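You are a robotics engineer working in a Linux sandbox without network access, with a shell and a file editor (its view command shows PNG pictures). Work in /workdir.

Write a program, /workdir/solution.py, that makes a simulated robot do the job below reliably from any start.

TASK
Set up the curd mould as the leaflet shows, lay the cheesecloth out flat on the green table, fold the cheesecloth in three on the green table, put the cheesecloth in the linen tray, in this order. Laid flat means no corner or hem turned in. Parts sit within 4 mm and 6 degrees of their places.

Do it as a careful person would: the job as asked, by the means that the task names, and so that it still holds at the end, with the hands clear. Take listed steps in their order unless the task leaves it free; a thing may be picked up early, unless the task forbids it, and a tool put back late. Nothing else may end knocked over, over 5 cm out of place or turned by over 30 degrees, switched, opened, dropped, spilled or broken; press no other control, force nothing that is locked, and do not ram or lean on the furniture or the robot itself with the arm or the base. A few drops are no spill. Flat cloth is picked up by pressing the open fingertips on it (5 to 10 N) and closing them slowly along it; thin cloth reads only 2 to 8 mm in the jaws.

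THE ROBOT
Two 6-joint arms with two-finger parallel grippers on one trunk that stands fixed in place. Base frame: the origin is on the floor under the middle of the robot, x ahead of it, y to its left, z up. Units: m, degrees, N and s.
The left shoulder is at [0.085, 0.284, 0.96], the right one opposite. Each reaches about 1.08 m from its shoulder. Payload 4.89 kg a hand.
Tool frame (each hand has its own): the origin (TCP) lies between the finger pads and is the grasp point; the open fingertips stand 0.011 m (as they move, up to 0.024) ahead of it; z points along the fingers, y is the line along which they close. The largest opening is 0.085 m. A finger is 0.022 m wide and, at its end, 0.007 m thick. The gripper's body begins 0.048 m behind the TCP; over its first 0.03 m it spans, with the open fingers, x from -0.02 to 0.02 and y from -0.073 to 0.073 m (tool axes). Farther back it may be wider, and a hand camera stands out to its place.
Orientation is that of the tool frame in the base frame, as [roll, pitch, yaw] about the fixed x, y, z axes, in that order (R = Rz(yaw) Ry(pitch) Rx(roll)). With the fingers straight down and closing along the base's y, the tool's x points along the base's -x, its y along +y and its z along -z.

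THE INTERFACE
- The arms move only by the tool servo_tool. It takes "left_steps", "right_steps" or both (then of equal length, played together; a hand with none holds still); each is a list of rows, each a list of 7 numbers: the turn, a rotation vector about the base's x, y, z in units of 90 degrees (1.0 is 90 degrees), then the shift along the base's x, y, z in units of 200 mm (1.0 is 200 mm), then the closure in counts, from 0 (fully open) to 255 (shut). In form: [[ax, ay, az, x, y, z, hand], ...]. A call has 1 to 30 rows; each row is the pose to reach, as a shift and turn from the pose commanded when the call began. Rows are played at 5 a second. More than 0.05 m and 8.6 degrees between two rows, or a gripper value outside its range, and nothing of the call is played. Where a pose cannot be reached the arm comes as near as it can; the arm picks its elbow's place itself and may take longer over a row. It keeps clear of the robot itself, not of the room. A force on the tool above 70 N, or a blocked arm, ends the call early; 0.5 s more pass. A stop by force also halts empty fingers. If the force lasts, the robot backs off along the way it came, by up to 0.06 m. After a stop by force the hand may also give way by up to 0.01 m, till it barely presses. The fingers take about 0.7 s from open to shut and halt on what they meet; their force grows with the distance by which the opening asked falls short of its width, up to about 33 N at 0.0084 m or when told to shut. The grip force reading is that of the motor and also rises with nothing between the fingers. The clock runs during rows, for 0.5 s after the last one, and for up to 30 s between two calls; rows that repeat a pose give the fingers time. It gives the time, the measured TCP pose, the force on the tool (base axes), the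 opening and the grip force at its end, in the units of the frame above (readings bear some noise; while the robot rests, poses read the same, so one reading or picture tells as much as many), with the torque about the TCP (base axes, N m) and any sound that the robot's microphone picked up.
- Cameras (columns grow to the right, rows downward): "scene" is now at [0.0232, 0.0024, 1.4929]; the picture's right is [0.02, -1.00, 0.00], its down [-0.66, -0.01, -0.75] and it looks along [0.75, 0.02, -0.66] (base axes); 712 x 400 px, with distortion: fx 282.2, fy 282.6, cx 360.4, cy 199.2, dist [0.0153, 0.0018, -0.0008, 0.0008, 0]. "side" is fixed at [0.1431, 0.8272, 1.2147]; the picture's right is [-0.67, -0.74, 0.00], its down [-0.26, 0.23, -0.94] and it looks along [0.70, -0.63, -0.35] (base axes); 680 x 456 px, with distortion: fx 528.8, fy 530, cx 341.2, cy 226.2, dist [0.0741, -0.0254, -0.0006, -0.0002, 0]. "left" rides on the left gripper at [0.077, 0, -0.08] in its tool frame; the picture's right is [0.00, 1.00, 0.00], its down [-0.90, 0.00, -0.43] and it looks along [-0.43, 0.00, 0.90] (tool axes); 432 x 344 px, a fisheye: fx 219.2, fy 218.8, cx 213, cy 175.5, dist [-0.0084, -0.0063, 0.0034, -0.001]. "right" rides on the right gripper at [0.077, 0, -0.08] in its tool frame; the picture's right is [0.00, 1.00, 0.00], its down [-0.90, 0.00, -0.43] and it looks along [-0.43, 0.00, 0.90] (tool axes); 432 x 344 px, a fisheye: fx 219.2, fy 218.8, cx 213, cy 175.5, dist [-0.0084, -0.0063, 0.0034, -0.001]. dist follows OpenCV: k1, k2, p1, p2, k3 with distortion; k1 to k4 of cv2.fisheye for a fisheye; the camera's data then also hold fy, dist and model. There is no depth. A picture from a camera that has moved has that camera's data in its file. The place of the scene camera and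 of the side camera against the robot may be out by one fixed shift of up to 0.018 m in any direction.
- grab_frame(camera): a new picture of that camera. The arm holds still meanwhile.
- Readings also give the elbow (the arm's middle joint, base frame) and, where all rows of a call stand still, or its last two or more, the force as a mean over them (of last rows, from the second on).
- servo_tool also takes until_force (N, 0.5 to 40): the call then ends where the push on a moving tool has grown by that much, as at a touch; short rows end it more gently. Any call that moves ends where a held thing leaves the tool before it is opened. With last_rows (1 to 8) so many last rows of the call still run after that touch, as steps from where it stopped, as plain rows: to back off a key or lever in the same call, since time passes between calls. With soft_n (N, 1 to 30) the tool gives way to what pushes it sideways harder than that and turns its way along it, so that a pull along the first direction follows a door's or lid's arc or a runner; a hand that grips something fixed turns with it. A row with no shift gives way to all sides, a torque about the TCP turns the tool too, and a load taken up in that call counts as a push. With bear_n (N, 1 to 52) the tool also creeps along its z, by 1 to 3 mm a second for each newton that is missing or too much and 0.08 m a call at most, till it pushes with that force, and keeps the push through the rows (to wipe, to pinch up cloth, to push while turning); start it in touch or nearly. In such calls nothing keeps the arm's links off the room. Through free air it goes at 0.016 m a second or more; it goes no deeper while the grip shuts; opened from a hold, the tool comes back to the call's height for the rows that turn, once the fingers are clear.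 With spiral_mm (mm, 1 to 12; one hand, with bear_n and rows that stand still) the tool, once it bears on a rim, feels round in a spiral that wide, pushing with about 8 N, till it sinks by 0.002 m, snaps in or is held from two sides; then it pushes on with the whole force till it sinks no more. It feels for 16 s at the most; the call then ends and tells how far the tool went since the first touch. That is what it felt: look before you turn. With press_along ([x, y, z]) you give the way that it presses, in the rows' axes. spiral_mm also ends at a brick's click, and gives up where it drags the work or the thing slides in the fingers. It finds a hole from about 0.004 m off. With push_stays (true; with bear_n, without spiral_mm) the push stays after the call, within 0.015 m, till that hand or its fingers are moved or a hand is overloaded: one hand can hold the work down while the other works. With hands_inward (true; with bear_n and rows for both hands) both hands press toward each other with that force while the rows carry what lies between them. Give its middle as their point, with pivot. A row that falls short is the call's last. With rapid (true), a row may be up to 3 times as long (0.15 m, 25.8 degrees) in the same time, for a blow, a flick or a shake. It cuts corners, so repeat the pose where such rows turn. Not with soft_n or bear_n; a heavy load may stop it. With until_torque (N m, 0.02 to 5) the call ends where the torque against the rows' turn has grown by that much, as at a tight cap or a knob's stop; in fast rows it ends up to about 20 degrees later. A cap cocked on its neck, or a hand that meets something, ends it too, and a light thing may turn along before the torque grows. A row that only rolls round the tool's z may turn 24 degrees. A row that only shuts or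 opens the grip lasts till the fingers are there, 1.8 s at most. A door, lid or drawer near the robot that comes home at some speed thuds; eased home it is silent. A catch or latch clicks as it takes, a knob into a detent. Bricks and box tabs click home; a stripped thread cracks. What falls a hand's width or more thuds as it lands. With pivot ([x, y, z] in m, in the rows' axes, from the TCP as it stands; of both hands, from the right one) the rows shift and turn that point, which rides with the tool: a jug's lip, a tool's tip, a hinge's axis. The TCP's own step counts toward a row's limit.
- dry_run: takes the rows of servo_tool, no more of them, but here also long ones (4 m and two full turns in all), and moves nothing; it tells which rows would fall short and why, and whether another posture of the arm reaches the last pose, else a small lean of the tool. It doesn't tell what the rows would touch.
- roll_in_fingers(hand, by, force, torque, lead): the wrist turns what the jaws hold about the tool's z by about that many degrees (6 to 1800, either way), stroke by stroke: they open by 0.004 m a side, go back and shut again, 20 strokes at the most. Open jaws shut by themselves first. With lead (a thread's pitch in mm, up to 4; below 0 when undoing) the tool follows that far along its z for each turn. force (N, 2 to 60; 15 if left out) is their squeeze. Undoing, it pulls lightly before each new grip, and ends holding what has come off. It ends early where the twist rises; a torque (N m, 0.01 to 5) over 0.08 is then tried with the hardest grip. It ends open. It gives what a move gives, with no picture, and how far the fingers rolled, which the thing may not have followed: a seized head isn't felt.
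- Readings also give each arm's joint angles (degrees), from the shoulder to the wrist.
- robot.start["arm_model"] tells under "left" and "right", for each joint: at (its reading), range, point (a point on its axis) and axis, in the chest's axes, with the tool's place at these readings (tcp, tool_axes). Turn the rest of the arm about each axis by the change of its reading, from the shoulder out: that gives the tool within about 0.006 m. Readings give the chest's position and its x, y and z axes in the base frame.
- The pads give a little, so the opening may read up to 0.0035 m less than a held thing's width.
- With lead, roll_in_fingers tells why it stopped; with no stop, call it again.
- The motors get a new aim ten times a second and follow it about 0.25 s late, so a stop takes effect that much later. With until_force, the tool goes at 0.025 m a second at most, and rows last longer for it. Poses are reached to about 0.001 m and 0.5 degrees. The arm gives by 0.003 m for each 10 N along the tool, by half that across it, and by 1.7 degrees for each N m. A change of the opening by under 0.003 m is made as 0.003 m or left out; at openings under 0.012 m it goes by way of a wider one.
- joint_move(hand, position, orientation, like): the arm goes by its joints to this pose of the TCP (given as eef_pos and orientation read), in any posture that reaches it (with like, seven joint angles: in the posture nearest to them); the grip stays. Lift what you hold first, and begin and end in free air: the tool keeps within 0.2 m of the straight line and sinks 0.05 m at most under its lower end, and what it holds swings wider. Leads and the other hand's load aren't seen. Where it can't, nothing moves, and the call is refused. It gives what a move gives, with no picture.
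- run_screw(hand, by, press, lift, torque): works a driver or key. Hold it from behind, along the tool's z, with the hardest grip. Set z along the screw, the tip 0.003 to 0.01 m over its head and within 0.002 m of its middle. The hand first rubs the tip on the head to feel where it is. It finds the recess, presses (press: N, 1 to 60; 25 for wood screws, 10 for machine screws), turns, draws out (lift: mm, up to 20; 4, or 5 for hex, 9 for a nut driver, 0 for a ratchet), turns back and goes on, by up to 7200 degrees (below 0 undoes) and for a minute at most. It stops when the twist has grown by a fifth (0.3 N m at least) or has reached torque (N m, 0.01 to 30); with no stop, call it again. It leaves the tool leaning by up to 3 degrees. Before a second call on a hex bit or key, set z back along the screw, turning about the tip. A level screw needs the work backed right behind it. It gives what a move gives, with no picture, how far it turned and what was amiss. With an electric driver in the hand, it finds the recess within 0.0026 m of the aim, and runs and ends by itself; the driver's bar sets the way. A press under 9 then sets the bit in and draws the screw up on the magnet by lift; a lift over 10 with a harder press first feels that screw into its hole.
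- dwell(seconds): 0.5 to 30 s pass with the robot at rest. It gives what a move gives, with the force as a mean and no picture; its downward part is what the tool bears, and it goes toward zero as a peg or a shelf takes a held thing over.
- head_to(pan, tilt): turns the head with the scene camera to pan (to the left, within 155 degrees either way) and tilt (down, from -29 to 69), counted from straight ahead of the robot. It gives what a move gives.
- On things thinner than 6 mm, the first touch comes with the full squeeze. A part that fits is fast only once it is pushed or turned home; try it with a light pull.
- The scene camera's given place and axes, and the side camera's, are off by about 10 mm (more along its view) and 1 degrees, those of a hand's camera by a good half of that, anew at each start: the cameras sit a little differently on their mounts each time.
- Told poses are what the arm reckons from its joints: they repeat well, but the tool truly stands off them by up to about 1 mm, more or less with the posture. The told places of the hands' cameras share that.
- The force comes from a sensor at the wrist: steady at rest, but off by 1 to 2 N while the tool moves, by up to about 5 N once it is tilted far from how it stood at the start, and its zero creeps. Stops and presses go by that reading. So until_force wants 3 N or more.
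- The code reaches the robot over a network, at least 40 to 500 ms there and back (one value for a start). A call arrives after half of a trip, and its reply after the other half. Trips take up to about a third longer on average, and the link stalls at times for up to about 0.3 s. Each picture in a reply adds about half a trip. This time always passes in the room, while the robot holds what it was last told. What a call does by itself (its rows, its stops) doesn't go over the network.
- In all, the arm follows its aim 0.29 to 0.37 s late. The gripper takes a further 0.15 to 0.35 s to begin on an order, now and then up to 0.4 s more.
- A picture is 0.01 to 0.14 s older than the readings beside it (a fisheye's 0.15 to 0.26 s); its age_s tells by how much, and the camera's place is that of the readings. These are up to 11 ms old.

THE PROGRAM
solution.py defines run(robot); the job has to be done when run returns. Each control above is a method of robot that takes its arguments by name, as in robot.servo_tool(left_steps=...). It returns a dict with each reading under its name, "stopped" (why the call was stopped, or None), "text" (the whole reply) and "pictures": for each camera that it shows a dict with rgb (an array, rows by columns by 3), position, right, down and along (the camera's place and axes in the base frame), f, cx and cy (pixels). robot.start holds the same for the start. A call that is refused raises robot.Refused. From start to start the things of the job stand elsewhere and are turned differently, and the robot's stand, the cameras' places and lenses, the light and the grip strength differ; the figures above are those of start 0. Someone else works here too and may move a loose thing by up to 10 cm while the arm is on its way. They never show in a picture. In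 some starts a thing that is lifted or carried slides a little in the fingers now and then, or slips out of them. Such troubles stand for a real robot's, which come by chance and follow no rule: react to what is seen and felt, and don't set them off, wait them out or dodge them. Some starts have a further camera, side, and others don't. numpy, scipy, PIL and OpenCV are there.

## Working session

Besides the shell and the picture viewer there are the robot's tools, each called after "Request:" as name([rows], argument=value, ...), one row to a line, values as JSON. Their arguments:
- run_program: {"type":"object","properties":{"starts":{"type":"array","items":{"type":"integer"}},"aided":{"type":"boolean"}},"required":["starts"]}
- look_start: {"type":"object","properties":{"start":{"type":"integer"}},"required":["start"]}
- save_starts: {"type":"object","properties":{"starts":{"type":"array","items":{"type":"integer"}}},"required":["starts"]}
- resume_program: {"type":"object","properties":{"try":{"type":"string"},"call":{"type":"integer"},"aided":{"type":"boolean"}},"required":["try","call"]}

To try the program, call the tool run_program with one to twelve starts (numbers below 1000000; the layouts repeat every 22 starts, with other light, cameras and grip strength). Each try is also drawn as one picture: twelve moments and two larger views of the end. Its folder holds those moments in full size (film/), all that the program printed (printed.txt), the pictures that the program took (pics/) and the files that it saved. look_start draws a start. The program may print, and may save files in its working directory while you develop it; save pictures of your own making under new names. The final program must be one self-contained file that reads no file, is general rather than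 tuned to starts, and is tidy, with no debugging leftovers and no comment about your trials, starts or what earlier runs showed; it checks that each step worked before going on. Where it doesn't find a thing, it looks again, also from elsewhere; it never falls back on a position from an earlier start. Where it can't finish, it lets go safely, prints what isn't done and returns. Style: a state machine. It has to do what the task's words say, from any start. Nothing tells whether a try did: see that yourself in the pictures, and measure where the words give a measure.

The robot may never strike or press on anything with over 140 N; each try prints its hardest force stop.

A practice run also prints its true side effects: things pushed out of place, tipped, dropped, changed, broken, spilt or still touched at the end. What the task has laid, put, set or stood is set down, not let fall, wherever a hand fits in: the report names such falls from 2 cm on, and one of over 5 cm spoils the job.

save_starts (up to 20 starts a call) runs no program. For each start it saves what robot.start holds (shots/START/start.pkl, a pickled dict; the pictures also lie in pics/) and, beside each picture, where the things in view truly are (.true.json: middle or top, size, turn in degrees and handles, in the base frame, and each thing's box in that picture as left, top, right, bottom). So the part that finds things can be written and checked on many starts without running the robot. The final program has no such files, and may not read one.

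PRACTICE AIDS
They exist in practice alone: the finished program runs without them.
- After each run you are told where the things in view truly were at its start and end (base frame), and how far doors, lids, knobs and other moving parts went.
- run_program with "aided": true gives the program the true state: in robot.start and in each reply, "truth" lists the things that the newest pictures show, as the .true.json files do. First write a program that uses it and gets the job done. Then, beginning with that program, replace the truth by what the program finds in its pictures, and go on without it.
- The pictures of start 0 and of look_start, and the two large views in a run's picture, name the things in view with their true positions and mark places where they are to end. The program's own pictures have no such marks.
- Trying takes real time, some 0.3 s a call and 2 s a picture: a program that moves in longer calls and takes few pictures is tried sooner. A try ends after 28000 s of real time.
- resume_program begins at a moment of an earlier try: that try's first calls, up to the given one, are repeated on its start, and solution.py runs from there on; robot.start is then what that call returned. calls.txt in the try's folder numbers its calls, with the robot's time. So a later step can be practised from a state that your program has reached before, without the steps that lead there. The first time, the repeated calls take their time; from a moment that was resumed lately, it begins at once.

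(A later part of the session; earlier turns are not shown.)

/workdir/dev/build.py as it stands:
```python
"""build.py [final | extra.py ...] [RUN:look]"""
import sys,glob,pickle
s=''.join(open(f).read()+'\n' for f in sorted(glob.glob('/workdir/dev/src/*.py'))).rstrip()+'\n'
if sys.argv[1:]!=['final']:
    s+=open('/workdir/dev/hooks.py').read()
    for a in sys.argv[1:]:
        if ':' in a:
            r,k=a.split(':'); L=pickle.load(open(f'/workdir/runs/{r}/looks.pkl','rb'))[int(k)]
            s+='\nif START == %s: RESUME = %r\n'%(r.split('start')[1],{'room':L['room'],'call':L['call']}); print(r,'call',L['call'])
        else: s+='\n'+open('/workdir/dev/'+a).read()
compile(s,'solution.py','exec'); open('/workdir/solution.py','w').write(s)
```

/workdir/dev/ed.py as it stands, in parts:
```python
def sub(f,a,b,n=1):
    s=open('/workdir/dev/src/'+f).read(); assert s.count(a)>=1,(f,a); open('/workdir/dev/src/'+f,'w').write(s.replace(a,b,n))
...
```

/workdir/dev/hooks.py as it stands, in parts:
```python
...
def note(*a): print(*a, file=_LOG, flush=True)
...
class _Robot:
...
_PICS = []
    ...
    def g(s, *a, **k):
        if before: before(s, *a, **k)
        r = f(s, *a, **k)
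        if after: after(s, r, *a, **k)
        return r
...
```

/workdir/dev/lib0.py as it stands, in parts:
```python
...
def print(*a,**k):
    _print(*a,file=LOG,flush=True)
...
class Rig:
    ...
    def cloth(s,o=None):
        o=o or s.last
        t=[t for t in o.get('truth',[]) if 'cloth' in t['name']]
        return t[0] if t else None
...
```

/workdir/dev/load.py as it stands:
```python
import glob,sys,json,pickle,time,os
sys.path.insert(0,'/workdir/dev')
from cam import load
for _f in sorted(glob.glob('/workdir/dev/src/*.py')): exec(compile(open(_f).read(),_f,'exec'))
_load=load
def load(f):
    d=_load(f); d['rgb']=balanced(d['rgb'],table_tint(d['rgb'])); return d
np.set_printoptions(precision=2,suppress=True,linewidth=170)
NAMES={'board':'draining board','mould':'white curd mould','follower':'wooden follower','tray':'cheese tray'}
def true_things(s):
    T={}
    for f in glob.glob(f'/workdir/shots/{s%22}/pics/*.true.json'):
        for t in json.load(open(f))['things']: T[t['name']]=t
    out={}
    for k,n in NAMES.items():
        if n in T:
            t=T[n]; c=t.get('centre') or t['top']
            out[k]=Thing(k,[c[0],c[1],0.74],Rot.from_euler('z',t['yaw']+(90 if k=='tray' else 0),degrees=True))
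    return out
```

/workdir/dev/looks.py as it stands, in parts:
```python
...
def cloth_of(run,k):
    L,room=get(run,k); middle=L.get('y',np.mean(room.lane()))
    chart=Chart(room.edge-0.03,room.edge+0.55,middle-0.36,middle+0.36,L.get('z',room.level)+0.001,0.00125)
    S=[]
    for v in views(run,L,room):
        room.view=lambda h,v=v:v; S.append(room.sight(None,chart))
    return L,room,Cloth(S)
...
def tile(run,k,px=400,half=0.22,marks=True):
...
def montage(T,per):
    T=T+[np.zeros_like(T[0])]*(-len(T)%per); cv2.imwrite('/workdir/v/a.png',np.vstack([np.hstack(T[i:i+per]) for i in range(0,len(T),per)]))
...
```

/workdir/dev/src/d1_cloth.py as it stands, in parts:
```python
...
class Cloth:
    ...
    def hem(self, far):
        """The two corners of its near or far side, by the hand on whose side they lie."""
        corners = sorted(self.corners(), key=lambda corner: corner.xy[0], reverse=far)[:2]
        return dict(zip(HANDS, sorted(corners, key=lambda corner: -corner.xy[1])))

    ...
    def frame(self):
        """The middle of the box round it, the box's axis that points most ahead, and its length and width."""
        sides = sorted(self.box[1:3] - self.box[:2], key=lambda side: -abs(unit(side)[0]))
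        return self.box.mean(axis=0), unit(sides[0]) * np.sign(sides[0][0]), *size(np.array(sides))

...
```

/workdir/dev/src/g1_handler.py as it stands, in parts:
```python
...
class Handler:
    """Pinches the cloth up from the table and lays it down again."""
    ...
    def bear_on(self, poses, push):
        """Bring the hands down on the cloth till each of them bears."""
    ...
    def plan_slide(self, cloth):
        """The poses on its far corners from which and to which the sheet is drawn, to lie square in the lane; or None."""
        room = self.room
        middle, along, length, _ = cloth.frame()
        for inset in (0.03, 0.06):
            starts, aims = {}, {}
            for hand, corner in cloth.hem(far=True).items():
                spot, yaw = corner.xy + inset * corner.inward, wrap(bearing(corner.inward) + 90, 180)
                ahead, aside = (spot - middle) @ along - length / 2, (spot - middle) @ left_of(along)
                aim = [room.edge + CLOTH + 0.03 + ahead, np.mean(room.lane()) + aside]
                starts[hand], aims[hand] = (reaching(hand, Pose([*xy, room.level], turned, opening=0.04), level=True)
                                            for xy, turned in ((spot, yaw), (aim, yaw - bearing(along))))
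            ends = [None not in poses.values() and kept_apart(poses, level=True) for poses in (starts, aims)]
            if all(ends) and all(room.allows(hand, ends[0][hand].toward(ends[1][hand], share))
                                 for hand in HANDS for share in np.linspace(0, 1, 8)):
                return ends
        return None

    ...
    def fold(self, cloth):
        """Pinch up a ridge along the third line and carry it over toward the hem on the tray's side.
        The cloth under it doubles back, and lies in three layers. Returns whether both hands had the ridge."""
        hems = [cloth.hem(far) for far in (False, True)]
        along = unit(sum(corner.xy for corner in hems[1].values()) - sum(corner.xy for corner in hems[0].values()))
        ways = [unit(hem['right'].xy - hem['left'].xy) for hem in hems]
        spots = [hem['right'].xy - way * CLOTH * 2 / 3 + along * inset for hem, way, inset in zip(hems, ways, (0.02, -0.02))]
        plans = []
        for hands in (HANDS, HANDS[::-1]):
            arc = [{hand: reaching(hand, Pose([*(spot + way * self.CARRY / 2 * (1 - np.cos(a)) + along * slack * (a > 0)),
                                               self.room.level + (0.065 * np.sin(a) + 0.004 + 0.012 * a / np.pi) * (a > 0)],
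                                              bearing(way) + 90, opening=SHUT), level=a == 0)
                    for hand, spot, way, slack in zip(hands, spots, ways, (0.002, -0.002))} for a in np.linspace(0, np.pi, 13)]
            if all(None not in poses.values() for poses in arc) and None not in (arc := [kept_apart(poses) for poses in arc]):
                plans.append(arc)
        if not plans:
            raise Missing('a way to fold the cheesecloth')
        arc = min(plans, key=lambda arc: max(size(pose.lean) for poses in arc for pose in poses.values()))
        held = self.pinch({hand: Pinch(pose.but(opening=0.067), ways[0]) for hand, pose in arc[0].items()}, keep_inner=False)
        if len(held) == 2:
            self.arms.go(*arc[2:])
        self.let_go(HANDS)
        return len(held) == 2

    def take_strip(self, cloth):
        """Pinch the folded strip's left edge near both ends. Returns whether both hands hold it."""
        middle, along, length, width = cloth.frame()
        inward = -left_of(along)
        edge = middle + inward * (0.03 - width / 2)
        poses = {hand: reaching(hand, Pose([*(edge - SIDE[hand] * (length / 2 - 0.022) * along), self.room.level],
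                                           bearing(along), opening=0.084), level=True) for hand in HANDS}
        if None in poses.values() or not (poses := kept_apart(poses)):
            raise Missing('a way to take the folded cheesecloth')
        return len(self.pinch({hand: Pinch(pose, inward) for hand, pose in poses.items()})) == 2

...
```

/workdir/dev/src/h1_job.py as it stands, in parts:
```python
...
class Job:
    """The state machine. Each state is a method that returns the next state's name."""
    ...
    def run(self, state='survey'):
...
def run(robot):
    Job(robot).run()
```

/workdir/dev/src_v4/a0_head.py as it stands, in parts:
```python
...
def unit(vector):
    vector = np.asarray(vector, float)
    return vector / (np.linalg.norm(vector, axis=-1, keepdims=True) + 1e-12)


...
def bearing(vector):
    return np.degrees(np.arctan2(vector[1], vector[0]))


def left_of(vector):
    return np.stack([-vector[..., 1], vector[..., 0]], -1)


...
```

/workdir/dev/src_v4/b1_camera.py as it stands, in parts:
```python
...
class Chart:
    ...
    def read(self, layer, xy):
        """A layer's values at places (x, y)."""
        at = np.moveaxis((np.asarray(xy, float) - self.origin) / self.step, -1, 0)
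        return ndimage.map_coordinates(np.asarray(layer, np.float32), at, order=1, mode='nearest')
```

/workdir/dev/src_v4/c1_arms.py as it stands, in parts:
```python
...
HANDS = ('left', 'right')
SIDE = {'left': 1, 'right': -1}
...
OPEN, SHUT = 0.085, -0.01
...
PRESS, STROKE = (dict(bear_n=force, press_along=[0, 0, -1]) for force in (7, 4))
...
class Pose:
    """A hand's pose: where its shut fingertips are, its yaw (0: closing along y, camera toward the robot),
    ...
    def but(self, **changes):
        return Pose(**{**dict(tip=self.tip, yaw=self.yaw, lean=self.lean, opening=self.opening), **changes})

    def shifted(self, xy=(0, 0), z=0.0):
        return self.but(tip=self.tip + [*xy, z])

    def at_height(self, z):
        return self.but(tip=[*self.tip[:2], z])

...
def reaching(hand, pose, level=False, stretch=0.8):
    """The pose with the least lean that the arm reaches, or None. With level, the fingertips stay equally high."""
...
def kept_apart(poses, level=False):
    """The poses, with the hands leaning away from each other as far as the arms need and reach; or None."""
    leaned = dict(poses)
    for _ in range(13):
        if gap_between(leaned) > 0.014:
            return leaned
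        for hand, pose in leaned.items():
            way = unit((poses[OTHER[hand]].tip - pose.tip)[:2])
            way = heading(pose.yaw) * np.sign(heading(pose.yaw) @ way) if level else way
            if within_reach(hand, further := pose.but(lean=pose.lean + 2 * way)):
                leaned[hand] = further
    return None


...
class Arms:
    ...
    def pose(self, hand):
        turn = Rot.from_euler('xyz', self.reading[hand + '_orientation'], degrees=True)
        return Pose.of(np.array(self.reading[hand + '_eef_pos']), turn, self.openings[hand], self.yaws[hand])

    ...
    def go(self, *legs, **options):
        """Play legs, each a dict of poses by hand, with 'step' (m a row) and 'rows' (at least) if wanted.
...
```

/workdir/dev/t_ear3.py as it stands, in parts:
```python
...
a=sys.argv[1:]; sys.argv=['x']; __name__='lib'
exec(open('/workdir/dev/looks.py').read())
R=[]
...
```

View /workdir/v/b.png

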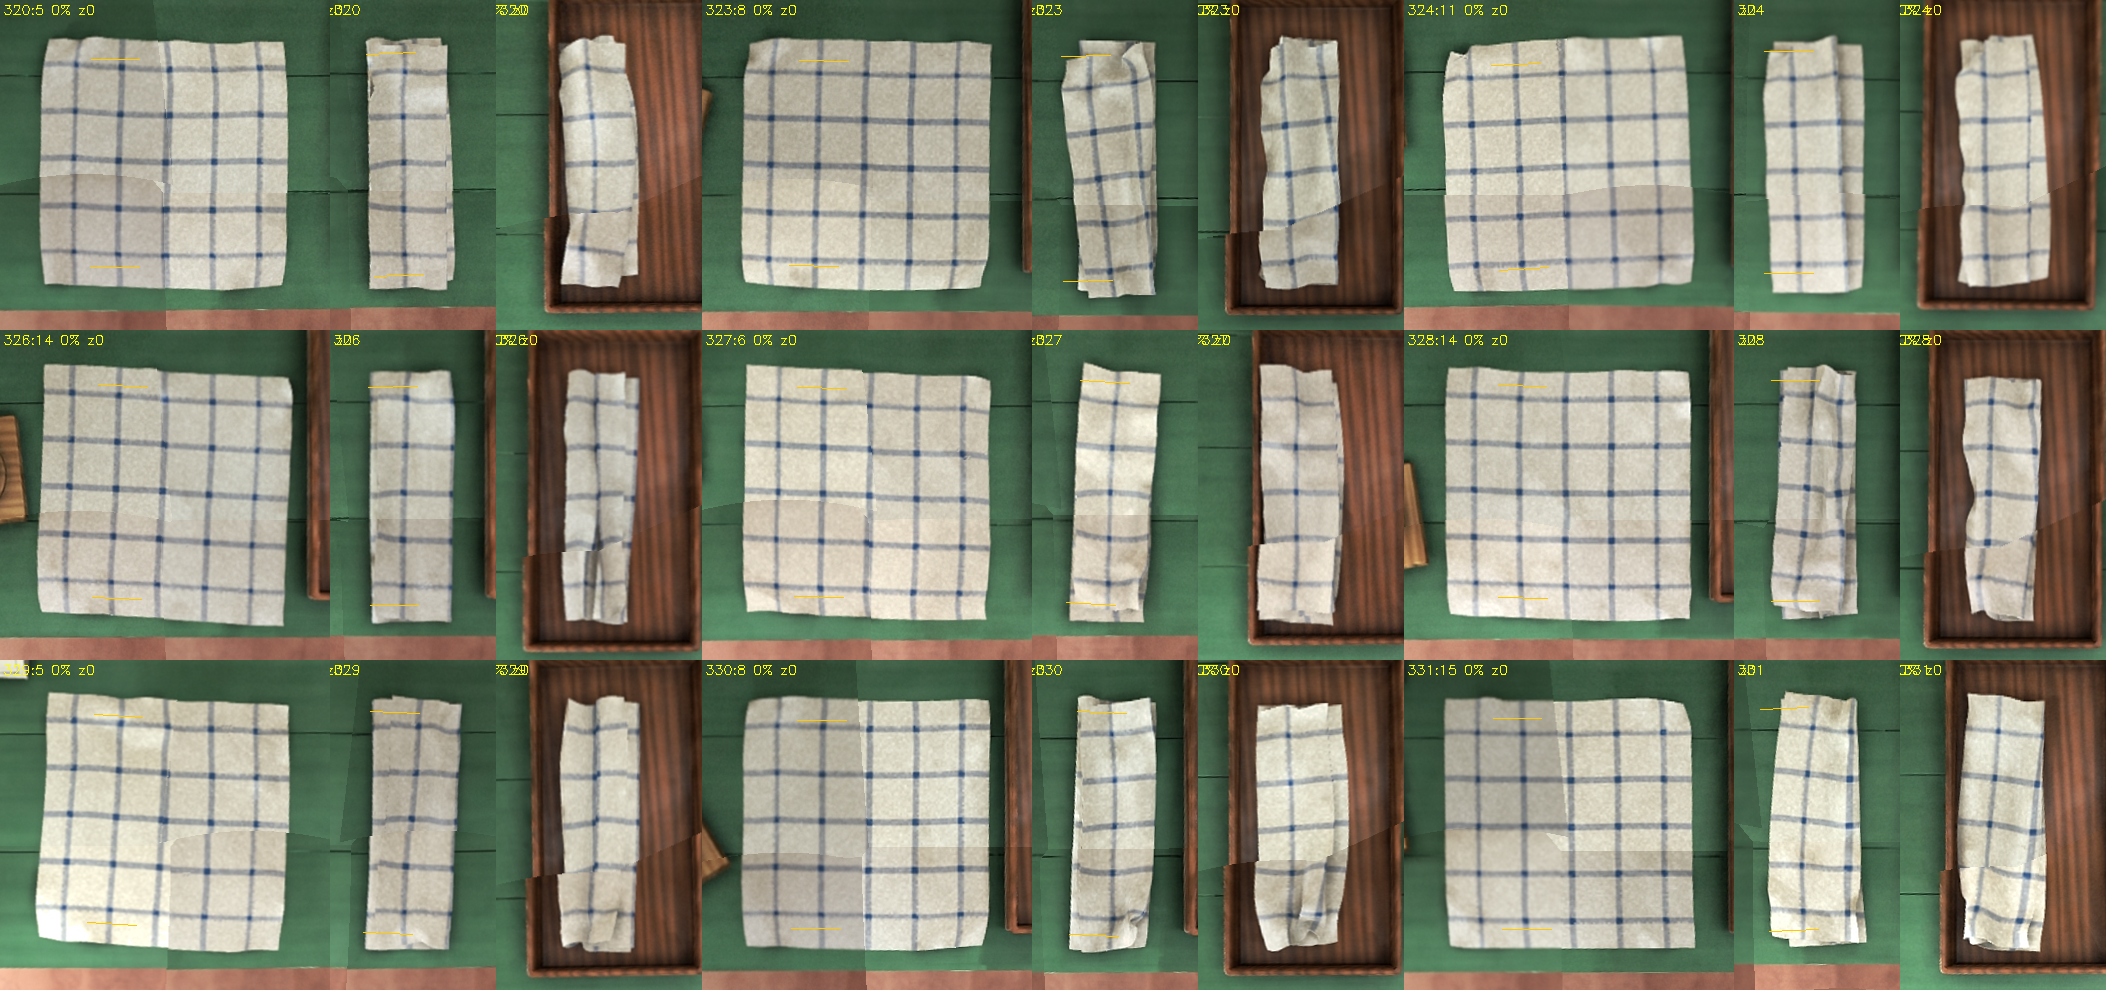

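View /workdir/v/a.png

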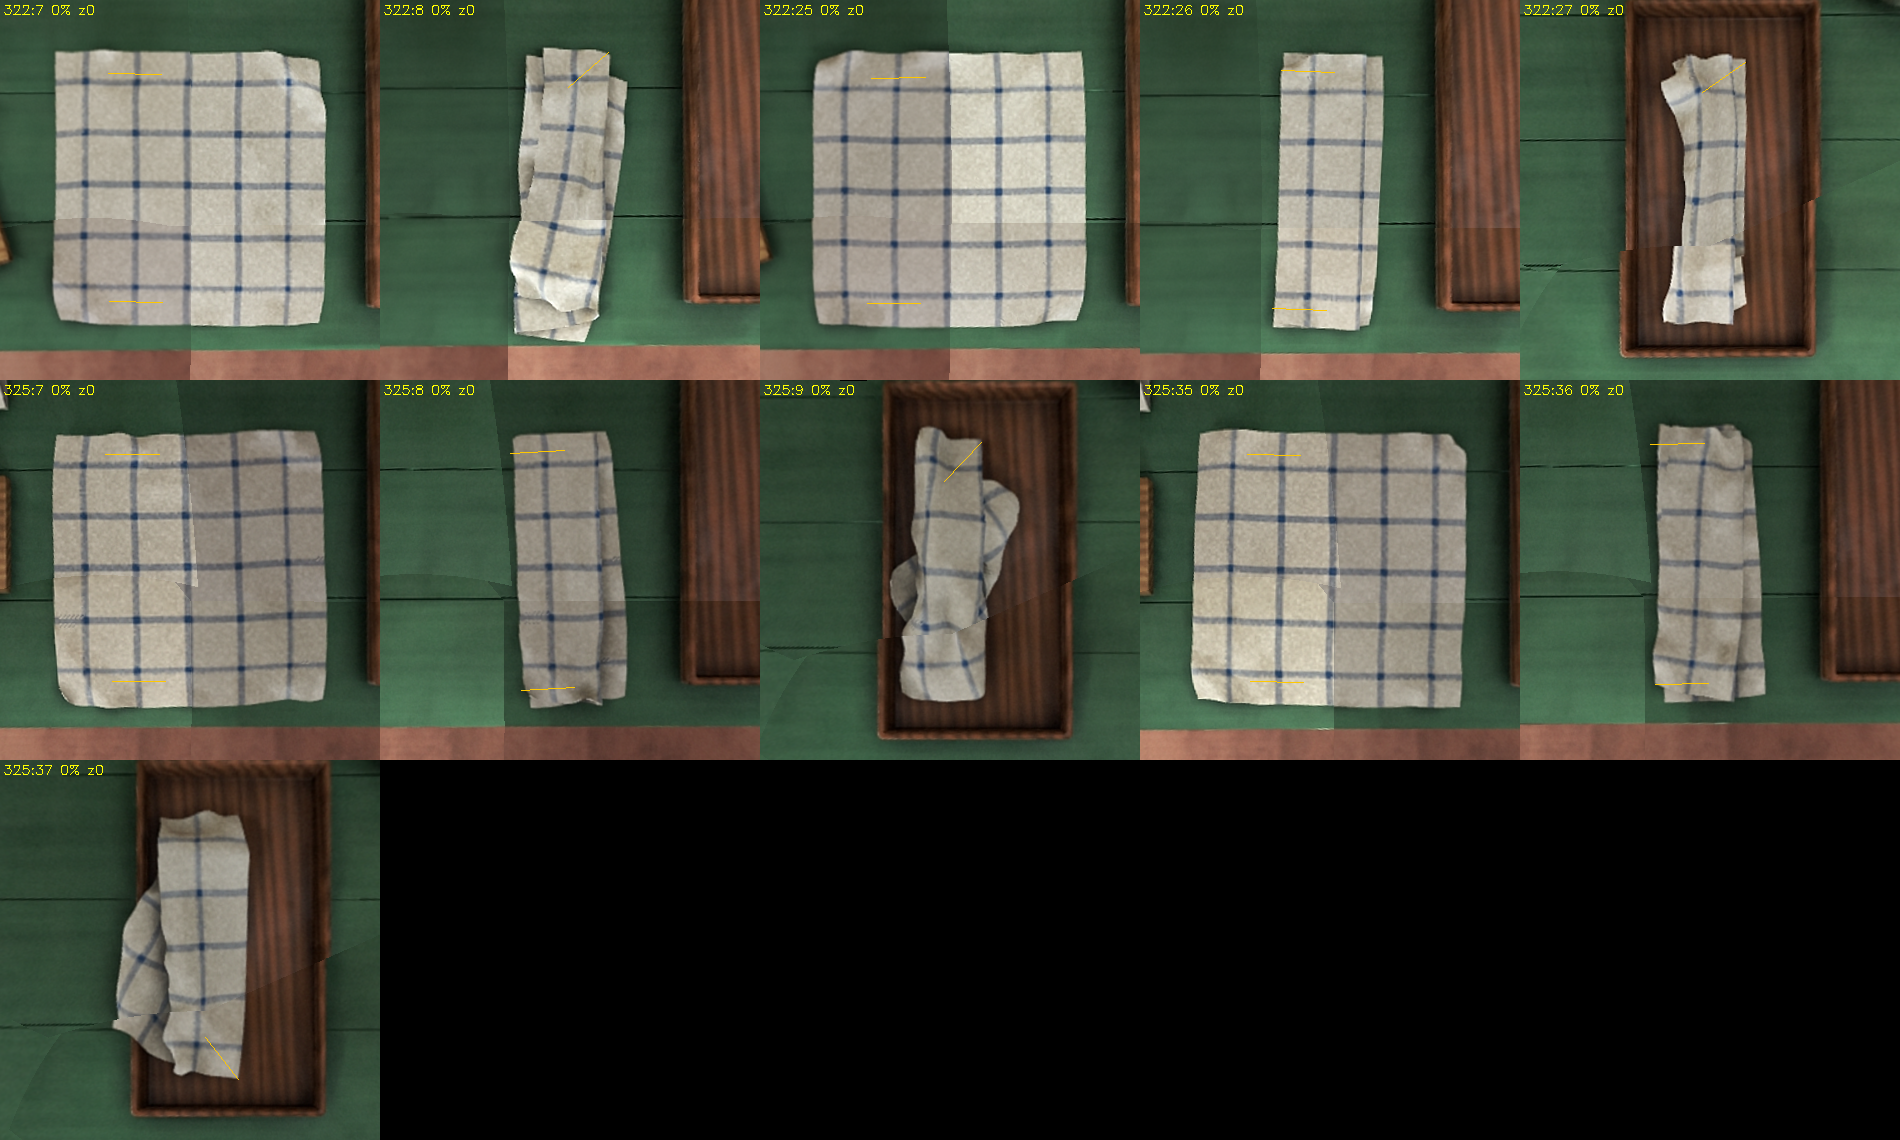

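```bash
cd /workdir; cat > dev/t_stow.py <<'E'
import glob,re,sys
for f in sorted(glob.glob('runs/0[345]*/log.txt')):
    if int(f[5:8])<int(sys.argv[1]): continue
    L=open(f).read().split('\n'); state='-'; row=[]
    for i,l in enumerate(L):
        if l.startswith('== '): state=l[3:]
        if l.startswith('   PINCH') and state in('fold','stow'):
            prev=[x for x in L[i-4:i] if x.startswith('#')]
            gs=re.findall(r'([LR]) \[([\d.]+).*?\] F\[.*?\] w([\d.]+) g(\d+)',prev[-1])
            if state=='fold' and row: print(f[5:17],*row); row=[]
            row.append(state+' '+' '.join('%s%.1f/%2s'%(h,1000*float(w),g) for h,x,w,g in sorted(gs,key=lambda g:g[1])))
        if 'LOOK' in l and state in('check_fold','check_tray'):
            m=re.search(r'LOOK (\d+) \S+ area ([\d.]+) \[(.*?)\] fill ([\d.]+)',l); s=sorted(map(float,m[3].split()))
            row.append('-> #%2s %s %3.0fx%3.0f f%s |'%(m[1],m[2],1000*s[0],1000*s[1],m[4]))
    if row: print(f[5:17],*row)
E
python dev/t_stow.py 36; grep -n -A14 "== fold" runs/052_start325/log.txt | cut -c1-200 | head -40
```

```text
036_start20/ fold L1.9/27 R1.9/27 -> #10 0.33 119x325 f0.84 | stow L2.8/27 R3.1/26 -> #11 0.43 174x344 f0.71 |
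036_start20/ fold L1.9/25 R1.9/27 -> #23 0.33 111x324 f0.91 | stow L6.8/18 R6.8/11 -> #24 0.29  97x343 f0.87 |
036_start21/ fold R2.0/37 L2.0/38 -> #10 0.32 103x325 f0.94 | stow L6.4/22 R3.2/ 6 -> #11 0.37 128x327 f0.89 |
036_start21/ fold R2.0/31 L2.0/37 -> #19 0.34 119x322 f0.88 | stow L4.4/24 R2.4/16 -> #20 0.36 124x346 f0.84 |
036_start66/ fold L2.3/ 2 R2.0/16 -> #14 0.38 123x324 f0.96 | stow L7.4/13 R3.9/20 -> #15 0.34 121x342 f0.83 |
036_start67/ fold L1.9/22 R1.9/37 -> # 9 0.36 120x337 f0.88 | stow L6.8/17 R3.1/ 5 -> #10 0.33 117x338 f0.84 |
036_start67/ fold L1.9/20 R1.9/22 -> #28 0.33 106x322 f0.96 | stow L4.0/25 R13.6/38 -> #29 0.31 105x342 f0.86 |
036_start70/ fold R2.2/35 L2.2/36 -> # 9 0.40 133x325 f0.92 |
036_start70/ fold R2.2/22 L2.5/ 8 -> #22 0.34 112x322 f0.95 | stow L3.6/36 R3.6/35 -> #23 0.33 107x350 f0.87 |
036_start73/ fold L2.0/22 R2.3/ 9 -> # 7 0.31 103x329 f0.93 | stow L3.5/23 R4.1/22 -> # 8 0.33 109x355 f0.85 |
036_start73/ fold L2.3/23 R13.9/22 -> #23 0.33 116x324 f0.89 | stow L13.3/19 R6.7/ 9 -> #24 0.34 114x356 f0.84 |
036_start74/ fold R2.8/ 8 L2.1/38 -> # 8 0.34 117x325 f0.88 | stow L2.1/13 R3.5/12 -> # 9 0.34 137x327 f0.77 |
036_start76/ fold L2.0/32 R2.0/34 -> #13 0.37 122x322 f0.93 | stow L6.0/18 R4.0/10 -> #14 0.33 118x322 f0.88 |
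036_start76/ fold L2.0/28 R2.0/18 -> #28 0.37 120x326 f0.95 | stow L3.6/42 R3.6/18 -> #29 0.33 112x332 f0.89 |
036_start85/ fold L1.9/40 R1.9/28 -> #10 0.37 122x322 f0.95 | stow L1.5/14 R12.9/38 -> #11 0.55 178x347 f0.88 |
036_start85/ fold L1.9/38 R1.9/40 -> #38 0.32 103x321 f0.95 | stow L2.7/ 5 R3.4/14 -> #39 0.34 123x349 f0.79 |
041_start308 fold L2.1/38 R2.1/27 -> # 8 0.34 117x327 f0.88 | stow L3.6/38 R4.5/38 -> # 9 0.29 105x330 f0.84 |
041_start309 fold L2.0/23 R14.3/27 -> # 5 0.36 118x320 f0.94 | stow L4.8/27 R15.2/26 -> # 6 0.30 106x331 f0.85 |
041_start311 fold L2.0/22 R2.0/41 -> # 8 0.37 121x319 f0.95 | stow L14.8/34 R3.9/37 -> # 9 0.37 121x320 f0.95 |
041_start312 fold R1.9/35 L1.9/26 -> # 6 0.33 110x327 f0.91 | stow L2.5/35 R3.7/35 -> # 7 0.34 138x334 f0.74 |
041_start312 fold R1.9/32 L1.9/35 -> #20 0.33 106x326 f0.95 | stow L3.7/36 R4.0/ 8 -> #21 0.33 109x321 f0.94 |
041_start313 fold L2.2/25 R2.5/24 -> # 4 0.34 115x325 f0.90 | stow L4.0/ 5 R5.8/14 -> # 5 0.30 100x341 f0.89 |
041_start314 fold L1.9/25 R1.9/26 -> #10 0.33 110x329 f0.91 | stow L3.2/25 R4.0/26 -> #11 0.32 112x334 f0.86 |
041_start315 fold L2.0/20 R2.0/28 -> #16 0.38 122x322 f0.97 | stow L11.2/28 R11.2/26 -> #17 0.36 144x327 f0.76 |
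041_start315 fold L2.0/20 R2.4/17 -> #26 0.35 116x320 f0.94 | stow L2.8/28 R3.6/ 6 -> #27 0.34 118x328 f0.87 |
041_start316 fold R2.0/32 L2.0/18 -> # 5 0.36 120x335 f0.90 | stow L2.0/32 R5.5/22 -> # 6 0.34 115x340 f0.86 |
041_start317 fold L2.0/26 R2.0/26 -> # 4 0.34 119x324 f0.89 | stow L4.1/ 5 R6.0/ 9 -> # 5 0.30 113x315 f0.86 |
041_start318 fold L2.2/29 R2.5/32 -> # 6 0.31 102x326 f0.93 | stow L5.8/20 R14.4/22 -> # 7 0.32 138x307 f0.77 |
041_start318 fold L2.2/30 R2.5/27 -> #19 0.31 105x321 f0.92 | stow L6.1/19 R6.1/25 -> #20 0.33 111x325 f0.90 |
052_start320 fold L2.0/23 R2.0/26 -> # 6 0.32 103x327 f0.94 | stow L4.4/ 8 R6.4/22 -> # 7 0.29 102x330 f0.87 |
052_start322 fold L1.9/18 R1.9/ 9 -> # 8 0.34 119x340 f0.85 |
052_start322 fold L2.4/11 R1.9/ 7 -> #26 0.37 120x321 f0.97 | stow L7.9/25 R3.6/27 -> #27 0.25  99x317 f0.81 |
052_start323 fold L2.4/ 4 R1.5/21 -> # 9 0.35 119x330 f0.88 | stow L3.2/20 R3.6/21 -> #10 0.31 103x325 f0.92 |
052_start324 fold R2.0/22 L2.0/22 -> #12 0.39 127x326 f0.93 | stow L8.8/21 R5.6/13 -> #13 0.35 121x327 f0.89 |
052_start325 fold L2.0/22 R2.0/23 -> # 8 0.38 124x318 f0.95 | stow L13.6/20 R10.8/17 -> # 9 0.32 132x316 f0.76 |
052_start325 fold L2.0/23 R2.4/16 -> #36 0.36 128x322 f0.88 | stow L13.2/23 R3.2/22 -> #37 0.38 151x310 f0.81 |
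052_start326 fold L2.0/28 R2.0/28 -> #15 0.34 110x322 f0.95 | stow L6.1/18 R4.3/ 3 -> #16 0.29  97x326 f0.92 |
052_start327 fold L2.0/27 R2.0/27 -> # 7 0.32 103x327 f0.94 | stow L3.2/27 R4.1/27 -> # 8 0.34 109x334 f0.92 |
052_start328 fold L2.0/29 R2.0/44 -> #15 0.32 109x325 f0.92 | stow L4.8/28 R7.6/ 8 -> #16 0.28 100x314 f0.90 |
052_start329 fold R2.0/27 L2.0/31 -> # 6 0.35 113x325 f0.96 | stow L3.6/ 9 R4.4/ 8 -> # 7 0.32 105x329 f0.93 |
052_start330 fold L2.4/14 R2.0/28 -> # 9 0.32 103x327 f0.95 | stow L3.2/36 R4.4/36 -> #10 0.35 121x321 f0.90 |
052_start331 fold L2.1/41 R2.1/34 -> #16 0.36 123x326 f0.90 | stow L4.4/ 6 R8.1/12 -> #17 0.34 114x330 f0.91 |
195:== fold
196-#200 t=434 r=1159 n12  L [0.6299, -0.0802, 0.8343] F[0.0, -0.5, 0.0] w0.0668 g0 R [0.8923, -0.0731, 0.8343] F[-0.3, -0.5, -0.1] w0.0668 g0 
197-#201 t=436 r=1161 n4  L [0.6297, -0.0797, 0.7716] F[0.0, -0.6, 0.5] w0.0668 g0 R [0.8922, -0.0722, 0.7708] F[0.1, -0.1, -0.1] w0.0668 g0 
198-#202 t=438 r=1166 n5 bear_n L [0.6296, -0.0798, 0.7583] F[-0.3, -0.4, 2.1] w0.0668 g0 R [0.8924, -0.0717, 0.7586] F[-1.3, -0.4, 3.7] w0.0672 g1 
199-#203 t=440 r=1174 n5 bear_n L [0.6297, -0.0796, 0.7579] F[-1.0, -1.0, 8.3] w0.0676 g2 R [0.8924, -0.0717, 0.7584] F[-1.3, -1.1, 7.0] w0.0672 g1 
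200-#204 t=450 r=1207 n12 bear_n L [0.6302, -0.0798, 0.7651] F[-0.9, -1.3, 5.9] w0.0068 g3 R [0.8929, -0.0723, 0.7656] F[0.8, -0.8, 7.6] w0.0072 g3 
201-#205 t=452 r=1213 n4  L [0.63, -0.0796, 0.7836] F[0.0, -0.4, 0.0] w0.0020 g22 R [0.892, -0.0722, 0.7826] F[-0.2, -0.3, -0.6] w0.0020 g22 stopped in row 4 (right hand): the held thing left the tool
202-#206 t=453 r=1217 n1  L [0.6298, -0.0795, 0.7901] F[0.4, -0.5, 0.0] w0.0020 g22 R [0.8933, -0.0724, 0.791] F[-0.1, -0.8, -0.8] w0.0020 g23 
203-   PINCH ['left', 'right'] left [ 0.63 -0.08] yaw 0 lean 0  right [ 0.892 -0.072] yaw 1 lean 0 
204-#207 t=456 r=1231 n11  L [0.6331, -0.2373, 0.7804] F[-0.1, -0.9, 1.6] w0.0020 g22 R [0.8935, -0.2295, 0.7796] F[-0.5, -0.5, -0.4] w0.0020 g22 
205-#208 t=460 r=1241 n9  L [0.633, -0.2371, 0.8701] F[-0.2, -0.6, 0.1] w0.0552 g0 R [0.8925, -0.2293, 0.8694] F[-0.4, 0.1, -0.4] w0.0552 g0 
206-== check_fold
207-#209 t=464 r=1246 n13  L [0.8854, -0.0239, 0.9322] F[-0.3, -0.1, 0.1] w0.0852 g0 R [0.8903, -0.2469, 0.9342] F[-0.1, -0.2, -0.5] w0.0852 g0 
208-#212 t=468 r=1253 n8  L [0.7095, -0.0274, 0.9353] F[0.3, -0.5, 0.4] w0.0852 g0 R [0.7098, -0.2473, 0.9339] F[0.1, -0.4, 0.1] w0.0852 g0 
209-#215 t=472 r=1260 n7  L [0.7798, -0.0261, 1.0529] F[-0.1, -0.6, 0.1] w0.0852 g0 R [0.7801, -0.2468, 1.0539] F[-0.5, -0.1, -0.5] w0.0852 g0 
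--
648:== fold
649-#674 t=1492 r=3982 n13  L [0.6312, -0.0739, 0.8338] F[1.0, -1.7, -0.7] w0.0664 g0 R [0.8935, -0.0707, 0.8344] F[0.5, -0.9, 0.0] w0.0668 g0 
650-#675 t=1494 r=3984 n4  L [0.6303, -0.0742, 0.7723] F[0.9, -1.6, -1.1] w0.0664 g0 R [0.8944, -0.0706, 0.7718] F[-0.4, -1.2, -0.3] w0.0668 g0 
651-#676 t=1496 r=3989 n5 bear_n L [0.6307, -0.0745, 0.7582] F[-0.2, -1.2, 5.7] w0.0672 g1 R [0.894, -0.0708, 0.7589] F[-0.2, -1.1, 2.7] w0.0668 g0 
652-#677 t=1498 r=3996 n5 bear_n L [0.6307, -0.0746, 0.7581] F[-0.3, -0.8, 5.9] w0.0676 g2 R [0.8941, -0.0705, 0.7586] F[-1.3, -1.7, 6.8] w0.0672 g1 
653-#678 t=1504 r=4023 n12 bear_n L [0.6312, -0.0747, 0.7653] F[1.4, -3.4, 8.2] w0.0020 g23 R [0.895, -0.0704, 0.7658] F[-1.0, 0.1, 6.6] w0.0024 g17 
654-#679 t=1506 r=4032 n4  L [0.6304, -0.0738, 0.7855] F[1.1, -1.5, -1.6] w0.0020 g23 R [0.8949, -0.0704, 0.786] F[-0.6, -0.9, -0.6] w0.0024 g16 
655-   PINCH ['left', 'right'] left [ 0.631 -0.074] yaw -2 lean 0  right [ 0.894 -0.071] yaw -1 lean 0 
656-#680 t=1509 r=4049 n11  L [0.6287, -0.2314, 0.7803] F[1.3, -1.6, -0.8] w0.0020 g23 R [0.8877, -0.2279, 0.78] F[-0.3, -0.9, 0.3] w0.0024 g15 
657-#681 t=1513 r=4065 n9  L [0.629, -0.2314, 0.8699] F[0.9, -1.8, -1.2] w0.0552 g0 R [0.8882, -0.2277, 0.8708] F[-0.4, -1.0, -0.9] w0.0544 g0 
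658-== check_fold
659-#682 t=1517 r=4069 n13  L [0.8852, -0.0238, 0.9325] F[0.5, -1.7, -1.5] w0.0852 g0 R [0.8901, -0.2472, 0.9336] F[-0.1, -0.9, -0.6] w0.0852 g0 
660-#685 t=1521 r=4074 n8  L [0.7095, -0.0275, 0.9347] F[1.4, -1.9, -1.1] w0.0852 g0 R [0.7093, -0.2468, 0.9336] F[-0.2, -1.1, -0.4] w0.0852 g0 
661-#688 t=1524 r=4081 n7  L [0.7799, -0.0268, 1.0538] F[0.6, -1.8, -1.5] w0.0852 g0 R [0.7804, -0.2474, 1.054] F[-0.6, -1.1, -0.8] w0.0852 g0 
662-   LOOK 36 746_left.png area 0.36 [0.322 0.128] fill 0.88 flat False [160 155 161 172] folded True None (0.61,-0.28 h0 a93 l0.75) (0.92,-0.16 h16 a87 l0.39) (0.60,-0.17 h0 a105 l0.12)
```

```bash
cd /workdir; python dev/build.py final >/dev/null; cat > dev/t_fold.py <<'E'
import sys,re
sys.argv=['x']; __name__='lib'
exec(open('/workdir/dev/looks.py').read())
T=[]
for f in sorted(glob.glob('/workdir/runs/0[45][12]*/log.txt')):
    r=f.split('/')[-2]; L=open(f).read().split('\n'); state='-'
    for l in L:
        if l.startswith('== '): state=l[3:]
        if 'LOOK' in l and state=='check_fold':
            k=int(l.split()[1]); A,room,a=cloth_of(r,k-1); B,_,b=cloth_of(r,k)
            out=[]
            hems=[a.hem(False),a.hem(True)]
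            along=unit(sum(c.xy for c in hems[1].values())-sum(c.xy for c in hems[0].values())); lw=left_of(along)
            for h,xy,inw,ok in sorted(A['pinch'],key=lambda p:p[1][0]):
                xy=np.array(xy); sgn=np.sign((a.middle-xy)@along)
                def ext(c):
                    p=c.points-xy; m=np.abs(p@along-sgn*0.025)<0.012; q=p[m]@lw; return q.min(),q.max()
                (r0,l0),(r1,l1)=ext(a),ext(b)
                out.append('right %4.0f left %3.0f -> shift %3.0f  top-hem-from-hand %3.0f  w %3.0f |'%(1000*r0,1000*l0,1000*(r1-r0),1000*(l1+0.157),1000*(l1-r1)))
            print(r[4:],'%2d'%k,*out,flush=True)
            im=tile(r,k,400,0.2)[:,110:290].copy(); cv2.putText(im,'%s:%d'%(r[9:],k),(3,14),0,0.45,(0,255,255)); T.append(im)
montage(T,11)
E
python dev/t_fold.py
```

```text
start308  8 right -216 left 100 -> shift  19  top-hem-from-hand  68  w 109 | right -214 left 100 -> shift  33  top-hem-from-hand  90  w 115 |
start309  5 right -217 left 102 -> shift  16  top-hem-from-hand  67  w 110 | right -211 left  93 -> shift  15  top-hem-from-hand  75  w 114 |
start311  8 right -221 left  94 -> shift  19  top-hem-from-hand  66  w 111 | right -218 left  93 -> shift   7  top-hem-from-hand  64  w 118 |
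start312  6 right -216 left 102 -> shift  19  top-hem-from-hand  59  w  99 | right -215 left  97 -> shift   9  top-hem-from-hand  60  w 109 |
start312 20 right -211 left 102 -> shift  15  top-hem-from-hand  66  w 106 | right -215 left  98 -> shift  18  top-hem-from-hand  59  w  98 |
start313  4 right -219 left  96 -> shift  14  top-hem-from-hand  63  w 111 | right -221 left  87 -> shift  21  top-hem-from-hand  60  w 103 |
start314 10 right -225 left  91 -> shift  25  top-hem-from-hand  67  w 110 | right -216 left 100 -> shift  26  top-hem-from-hand  65  w  97 |
start315 16 right -215 left  99 -> shift  11  top-hem-from-hand  72  w 119 | right -214 left 101 -> shift   4  top-hem-from-hand  66  w 119 |
start315 26 right -220 left  96 -> shift  31  top-hem-from-hand  73  w 105 | right -213 left  99 -> shift  14  top-hem-from-hand  73  w 115 |
start316  5 right -223 left  93 -> shift  16  top-hem-from-hand  69  w 119 | right -219 left  84 -> shift  22  top-hem-from-hand  64  w 104 |
start317  4 right -220 left  94 -> shift  17  top-hem-from-hand  72  w 117 | right -216 left  99 -> shift  21  top-hem-from-hand  60  w  98 |
start318  6 right -215 left 100 -> shift  30  top-hem-from-hand  66  w  94 | right -216 left  94 -> shift  34  top-hem-from-hand  74  w  99 |
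start318 19 right -221 left  93 -> shift  32  top-hem-from-hand  73  w 105 | right -220 left  85 -> shift  32  top-hem-from-hand  59  w  90 |
start320  6 right -218 left  94 -> shift  20  top-hem-from-hand  60  w 101 | right -219 left  94 -> shift  30  top-hem-from-hand  66  w  98 |
start322  8 right -219 left  98 -> shift  42  top-hem-from-hand  84  w 103 | right -220 left  93 -> shift  17  top-hem-from-hand  71  w 116 |
start322 26 right -222 left  93 -> shift  23  top-hem-from-hand  74  w 116 | right -217 left  99 -> shift  14  top-hem-from-hand  72  w 119 |
start323  9 right -222 left  93 -> shift  30  top-hem-from-hand  63  w  99 | right -214 left 103 -> shift  32  top-hem-from-hand  92  w 116 |
start324 12 right -219 left  97 -> shift  15  top-hem-from-hand  72  w 119 | right -217 left  96 -> shift   5  top-hem-from-hand  69  w 124 |
start325  8 right -219 left  96 -> shift  14  top-hem-from-hand  76  w 123 | right -219 left  94 -> shift  25  top-hem-from-hand  79  w 116 |
start325 36 right -214 left 100 -> shift   9  top-hem-from-hand  77  w 125 | right -224 left  88 -> shift  27  top-hem-from-hand  62  w 101 |
start326 15 right -214 left 103 -> shift  13  top-hem-from-hand  58  w 103 | right -217 left 100 -> shift  18  top-hem-from-hand  69  w 110 |
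start327  7 right -217 left  97 -> shift  31  top-hem-from-hand  73  w 101 | right -215 left  97 -> shift  20  top-hem-from-hand  63  w 101 |
start328 15 right -215 left  98 -> shift  35  top-hem-from-hand  86  w 109 | right -215 left 100 -> shift  36  top-hem-from-hand  77  w  99 |
start329  6 right -219 left  99 -> shift  15  top-hem-from-hand  65  w 112 | right -216 left  93 -> shift  11  top-hem-from-hand  63  w 111 |
start330  9 right -220 left  94 -> shift  24  top-hem-from-hand  60  w  99 | right -215 left  99 -> shift  17  top-hem-from-hand  58  w  99 |
start331 16 right -213 left 104 -> shift  30  top-hem-from-hand  94  w 120 | right -221 left  95 -> shift  35  top-hem-from-hand  73  w 103 |
```

View /workdir/v/a.png

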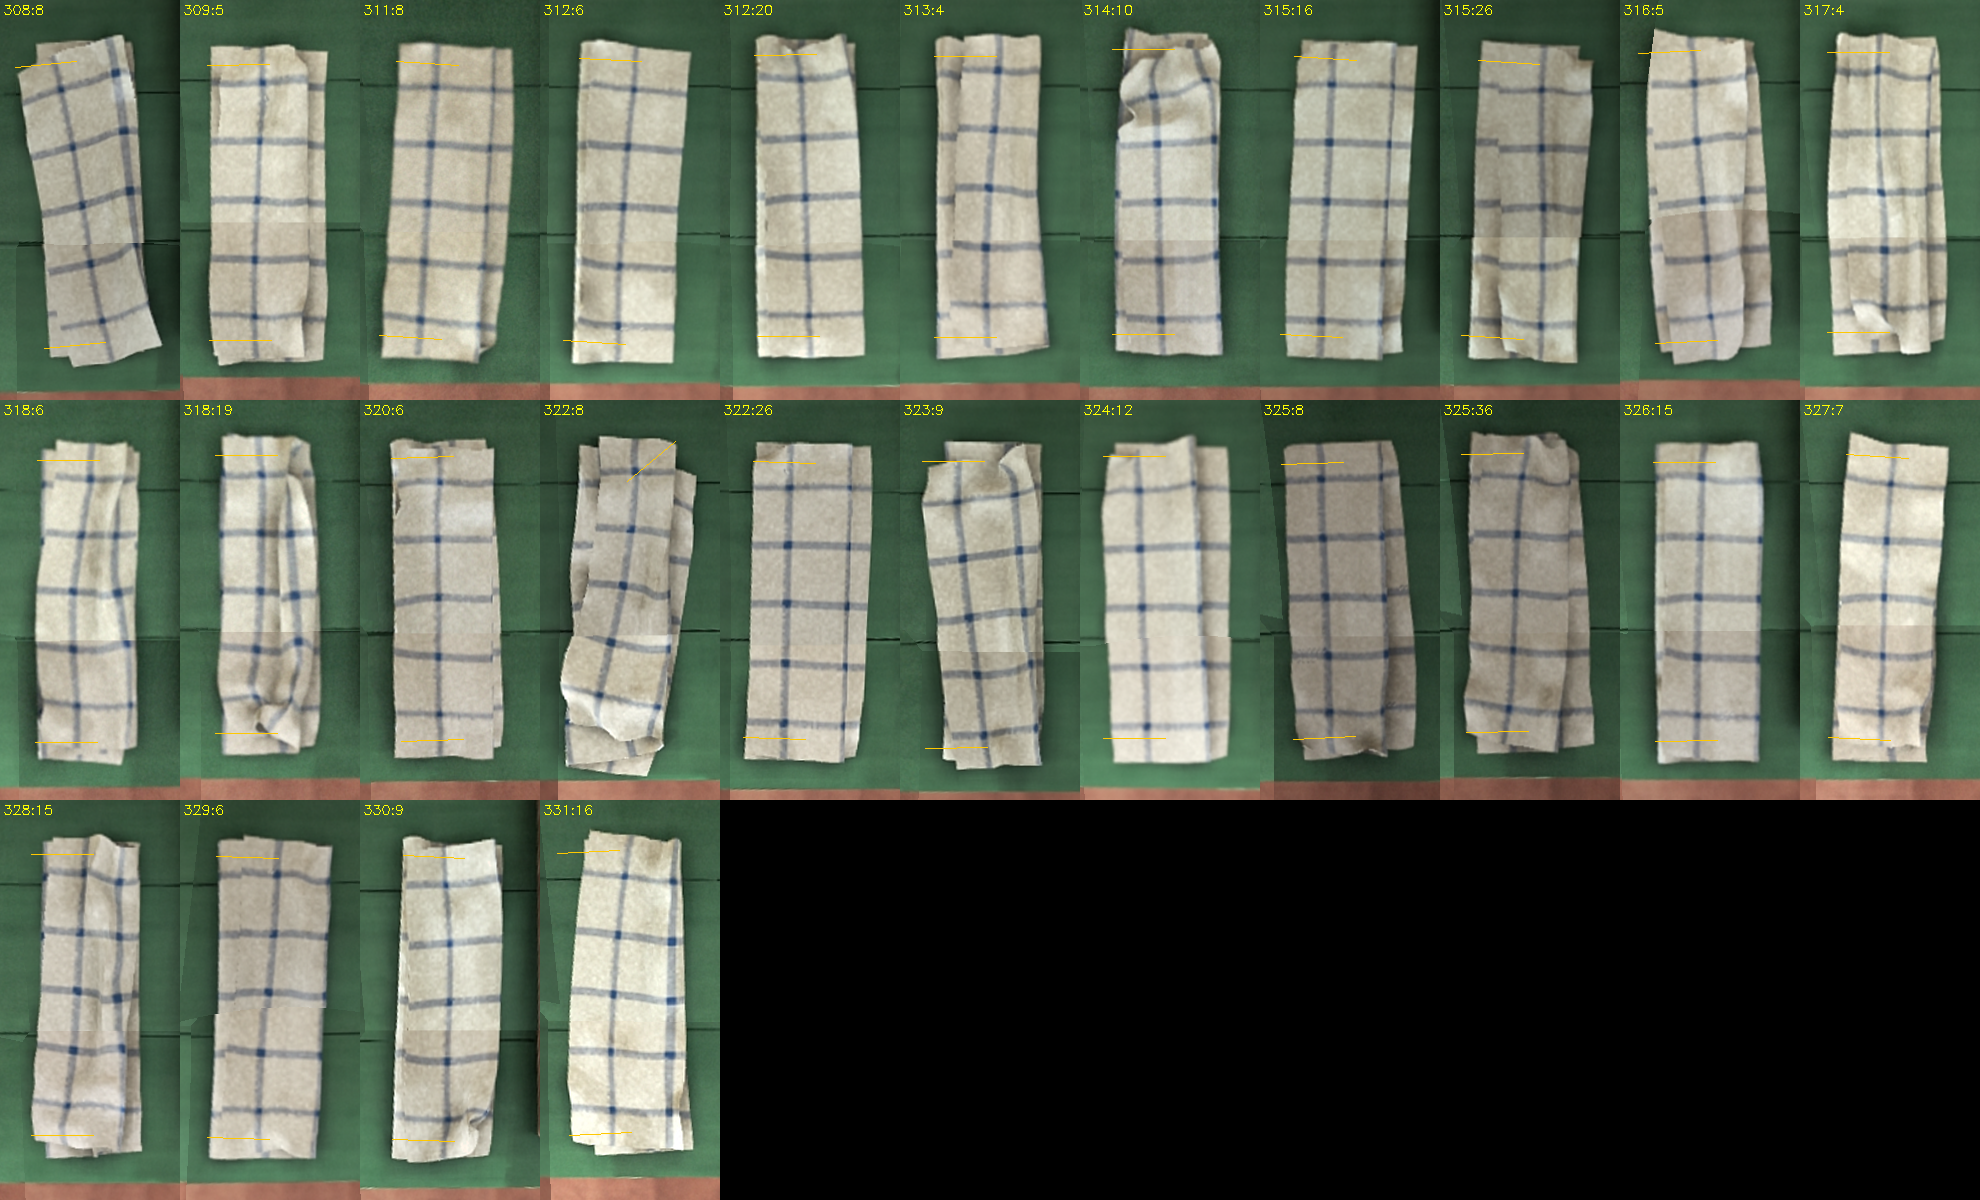

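```bash
cd /workdir; python - <<'E'
exec(open('/workdir/dev/ed.py').read())
sub('c1_arms.py','''    leaned = dict(poses)
    for _ in range(13):''','''    if None in poses.values():
        return None
    leaned = dict(poses)
    for _ in range(13):''')
sub('g1_handler.py',"ends = [None not in poses.values() and kept_apart(poses, level=True) for poses in (starts, aims)]","ends = [kept_apart(poses, level=True) for poses in (starts, aims)]")
sub('g1_handler.py',"if all(None not in poses.values() for poses in arc) and None not in (arc := [kept_apart(poses) for poses in arc]):","if None not in (arc := [kept_apart(poses) for poses in arc]):")
sub('g1_handler.py',"if None in poses.values() or not (poses := kept_apart(poses)):","if not (poses := kept_apart(poses)):")
E
cat > dev/x15.py <<'E'
V = dict(half=None, inset=0.03, opening=0.084, force=7, keep=True, tilt=0)
V.update()
def snap(self, tag):
    for c in ('left', 'right', 'scene'):
        self.arms.robot.grab_frame(camera=c); note('   SNAP', tag, _PICS[-1])
def take_strip(self, cloth):
    middle, along, length, width = cloth.frame()
    inward = -left_of(along)
    edge = middle + inward * (V['inset'] - width / 2)
    half = V['half'] or length / 2 - 0.022
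    poses = {hand: reaching(hand, Pose([*(edge - SIDE[hand] * half * along), self.room.level], bearing(along), V['tilt'] * inward, opening=V['opening']), level=True) for hand in HANDS}
    poses = kept_apart(poses); push = {**PRESS, 'bear_n': V['force']}
    self.bear_on(poses, push); snap(self, 'down')
    self.arms.go({**{hand: self.arms.pose(hand).shifted(inward * V['opening'] / 2 * V['keep']).but(opening=SHUT) for hand in poses}, 'rows': 8}, {'rows': 4}, **push)
    snap(self, 'shut')
    with contextlib.suppress(Slipped):
        self.arms.go({**{hand: self.arms.pose(hand).shifted(z=0.025) for hand in poses}, 'step': 0.008})
    self.arms.go({**{hand: self.arms.pose(hand).at_height(self.room.level + 0.15) for hand in HANDS}, 'step': 0.025})
    snap(self, 'up'); _SUM.append('w%.1f,%.1f' % tuple(1000 * self.arms.width(h) for h in HANDS))
    return True
Handler.take_strip = take_strip
_ct = Job.check_tray
def check_tray(job): _ct(job); return None
Job.check_tray = check_tray
def main(job):
    job.mould_set = job.seated = True; job.run('check_fold')
E
python dev/build.py x15.py 052_start325:8
```

```text
052_start325 call 217
```

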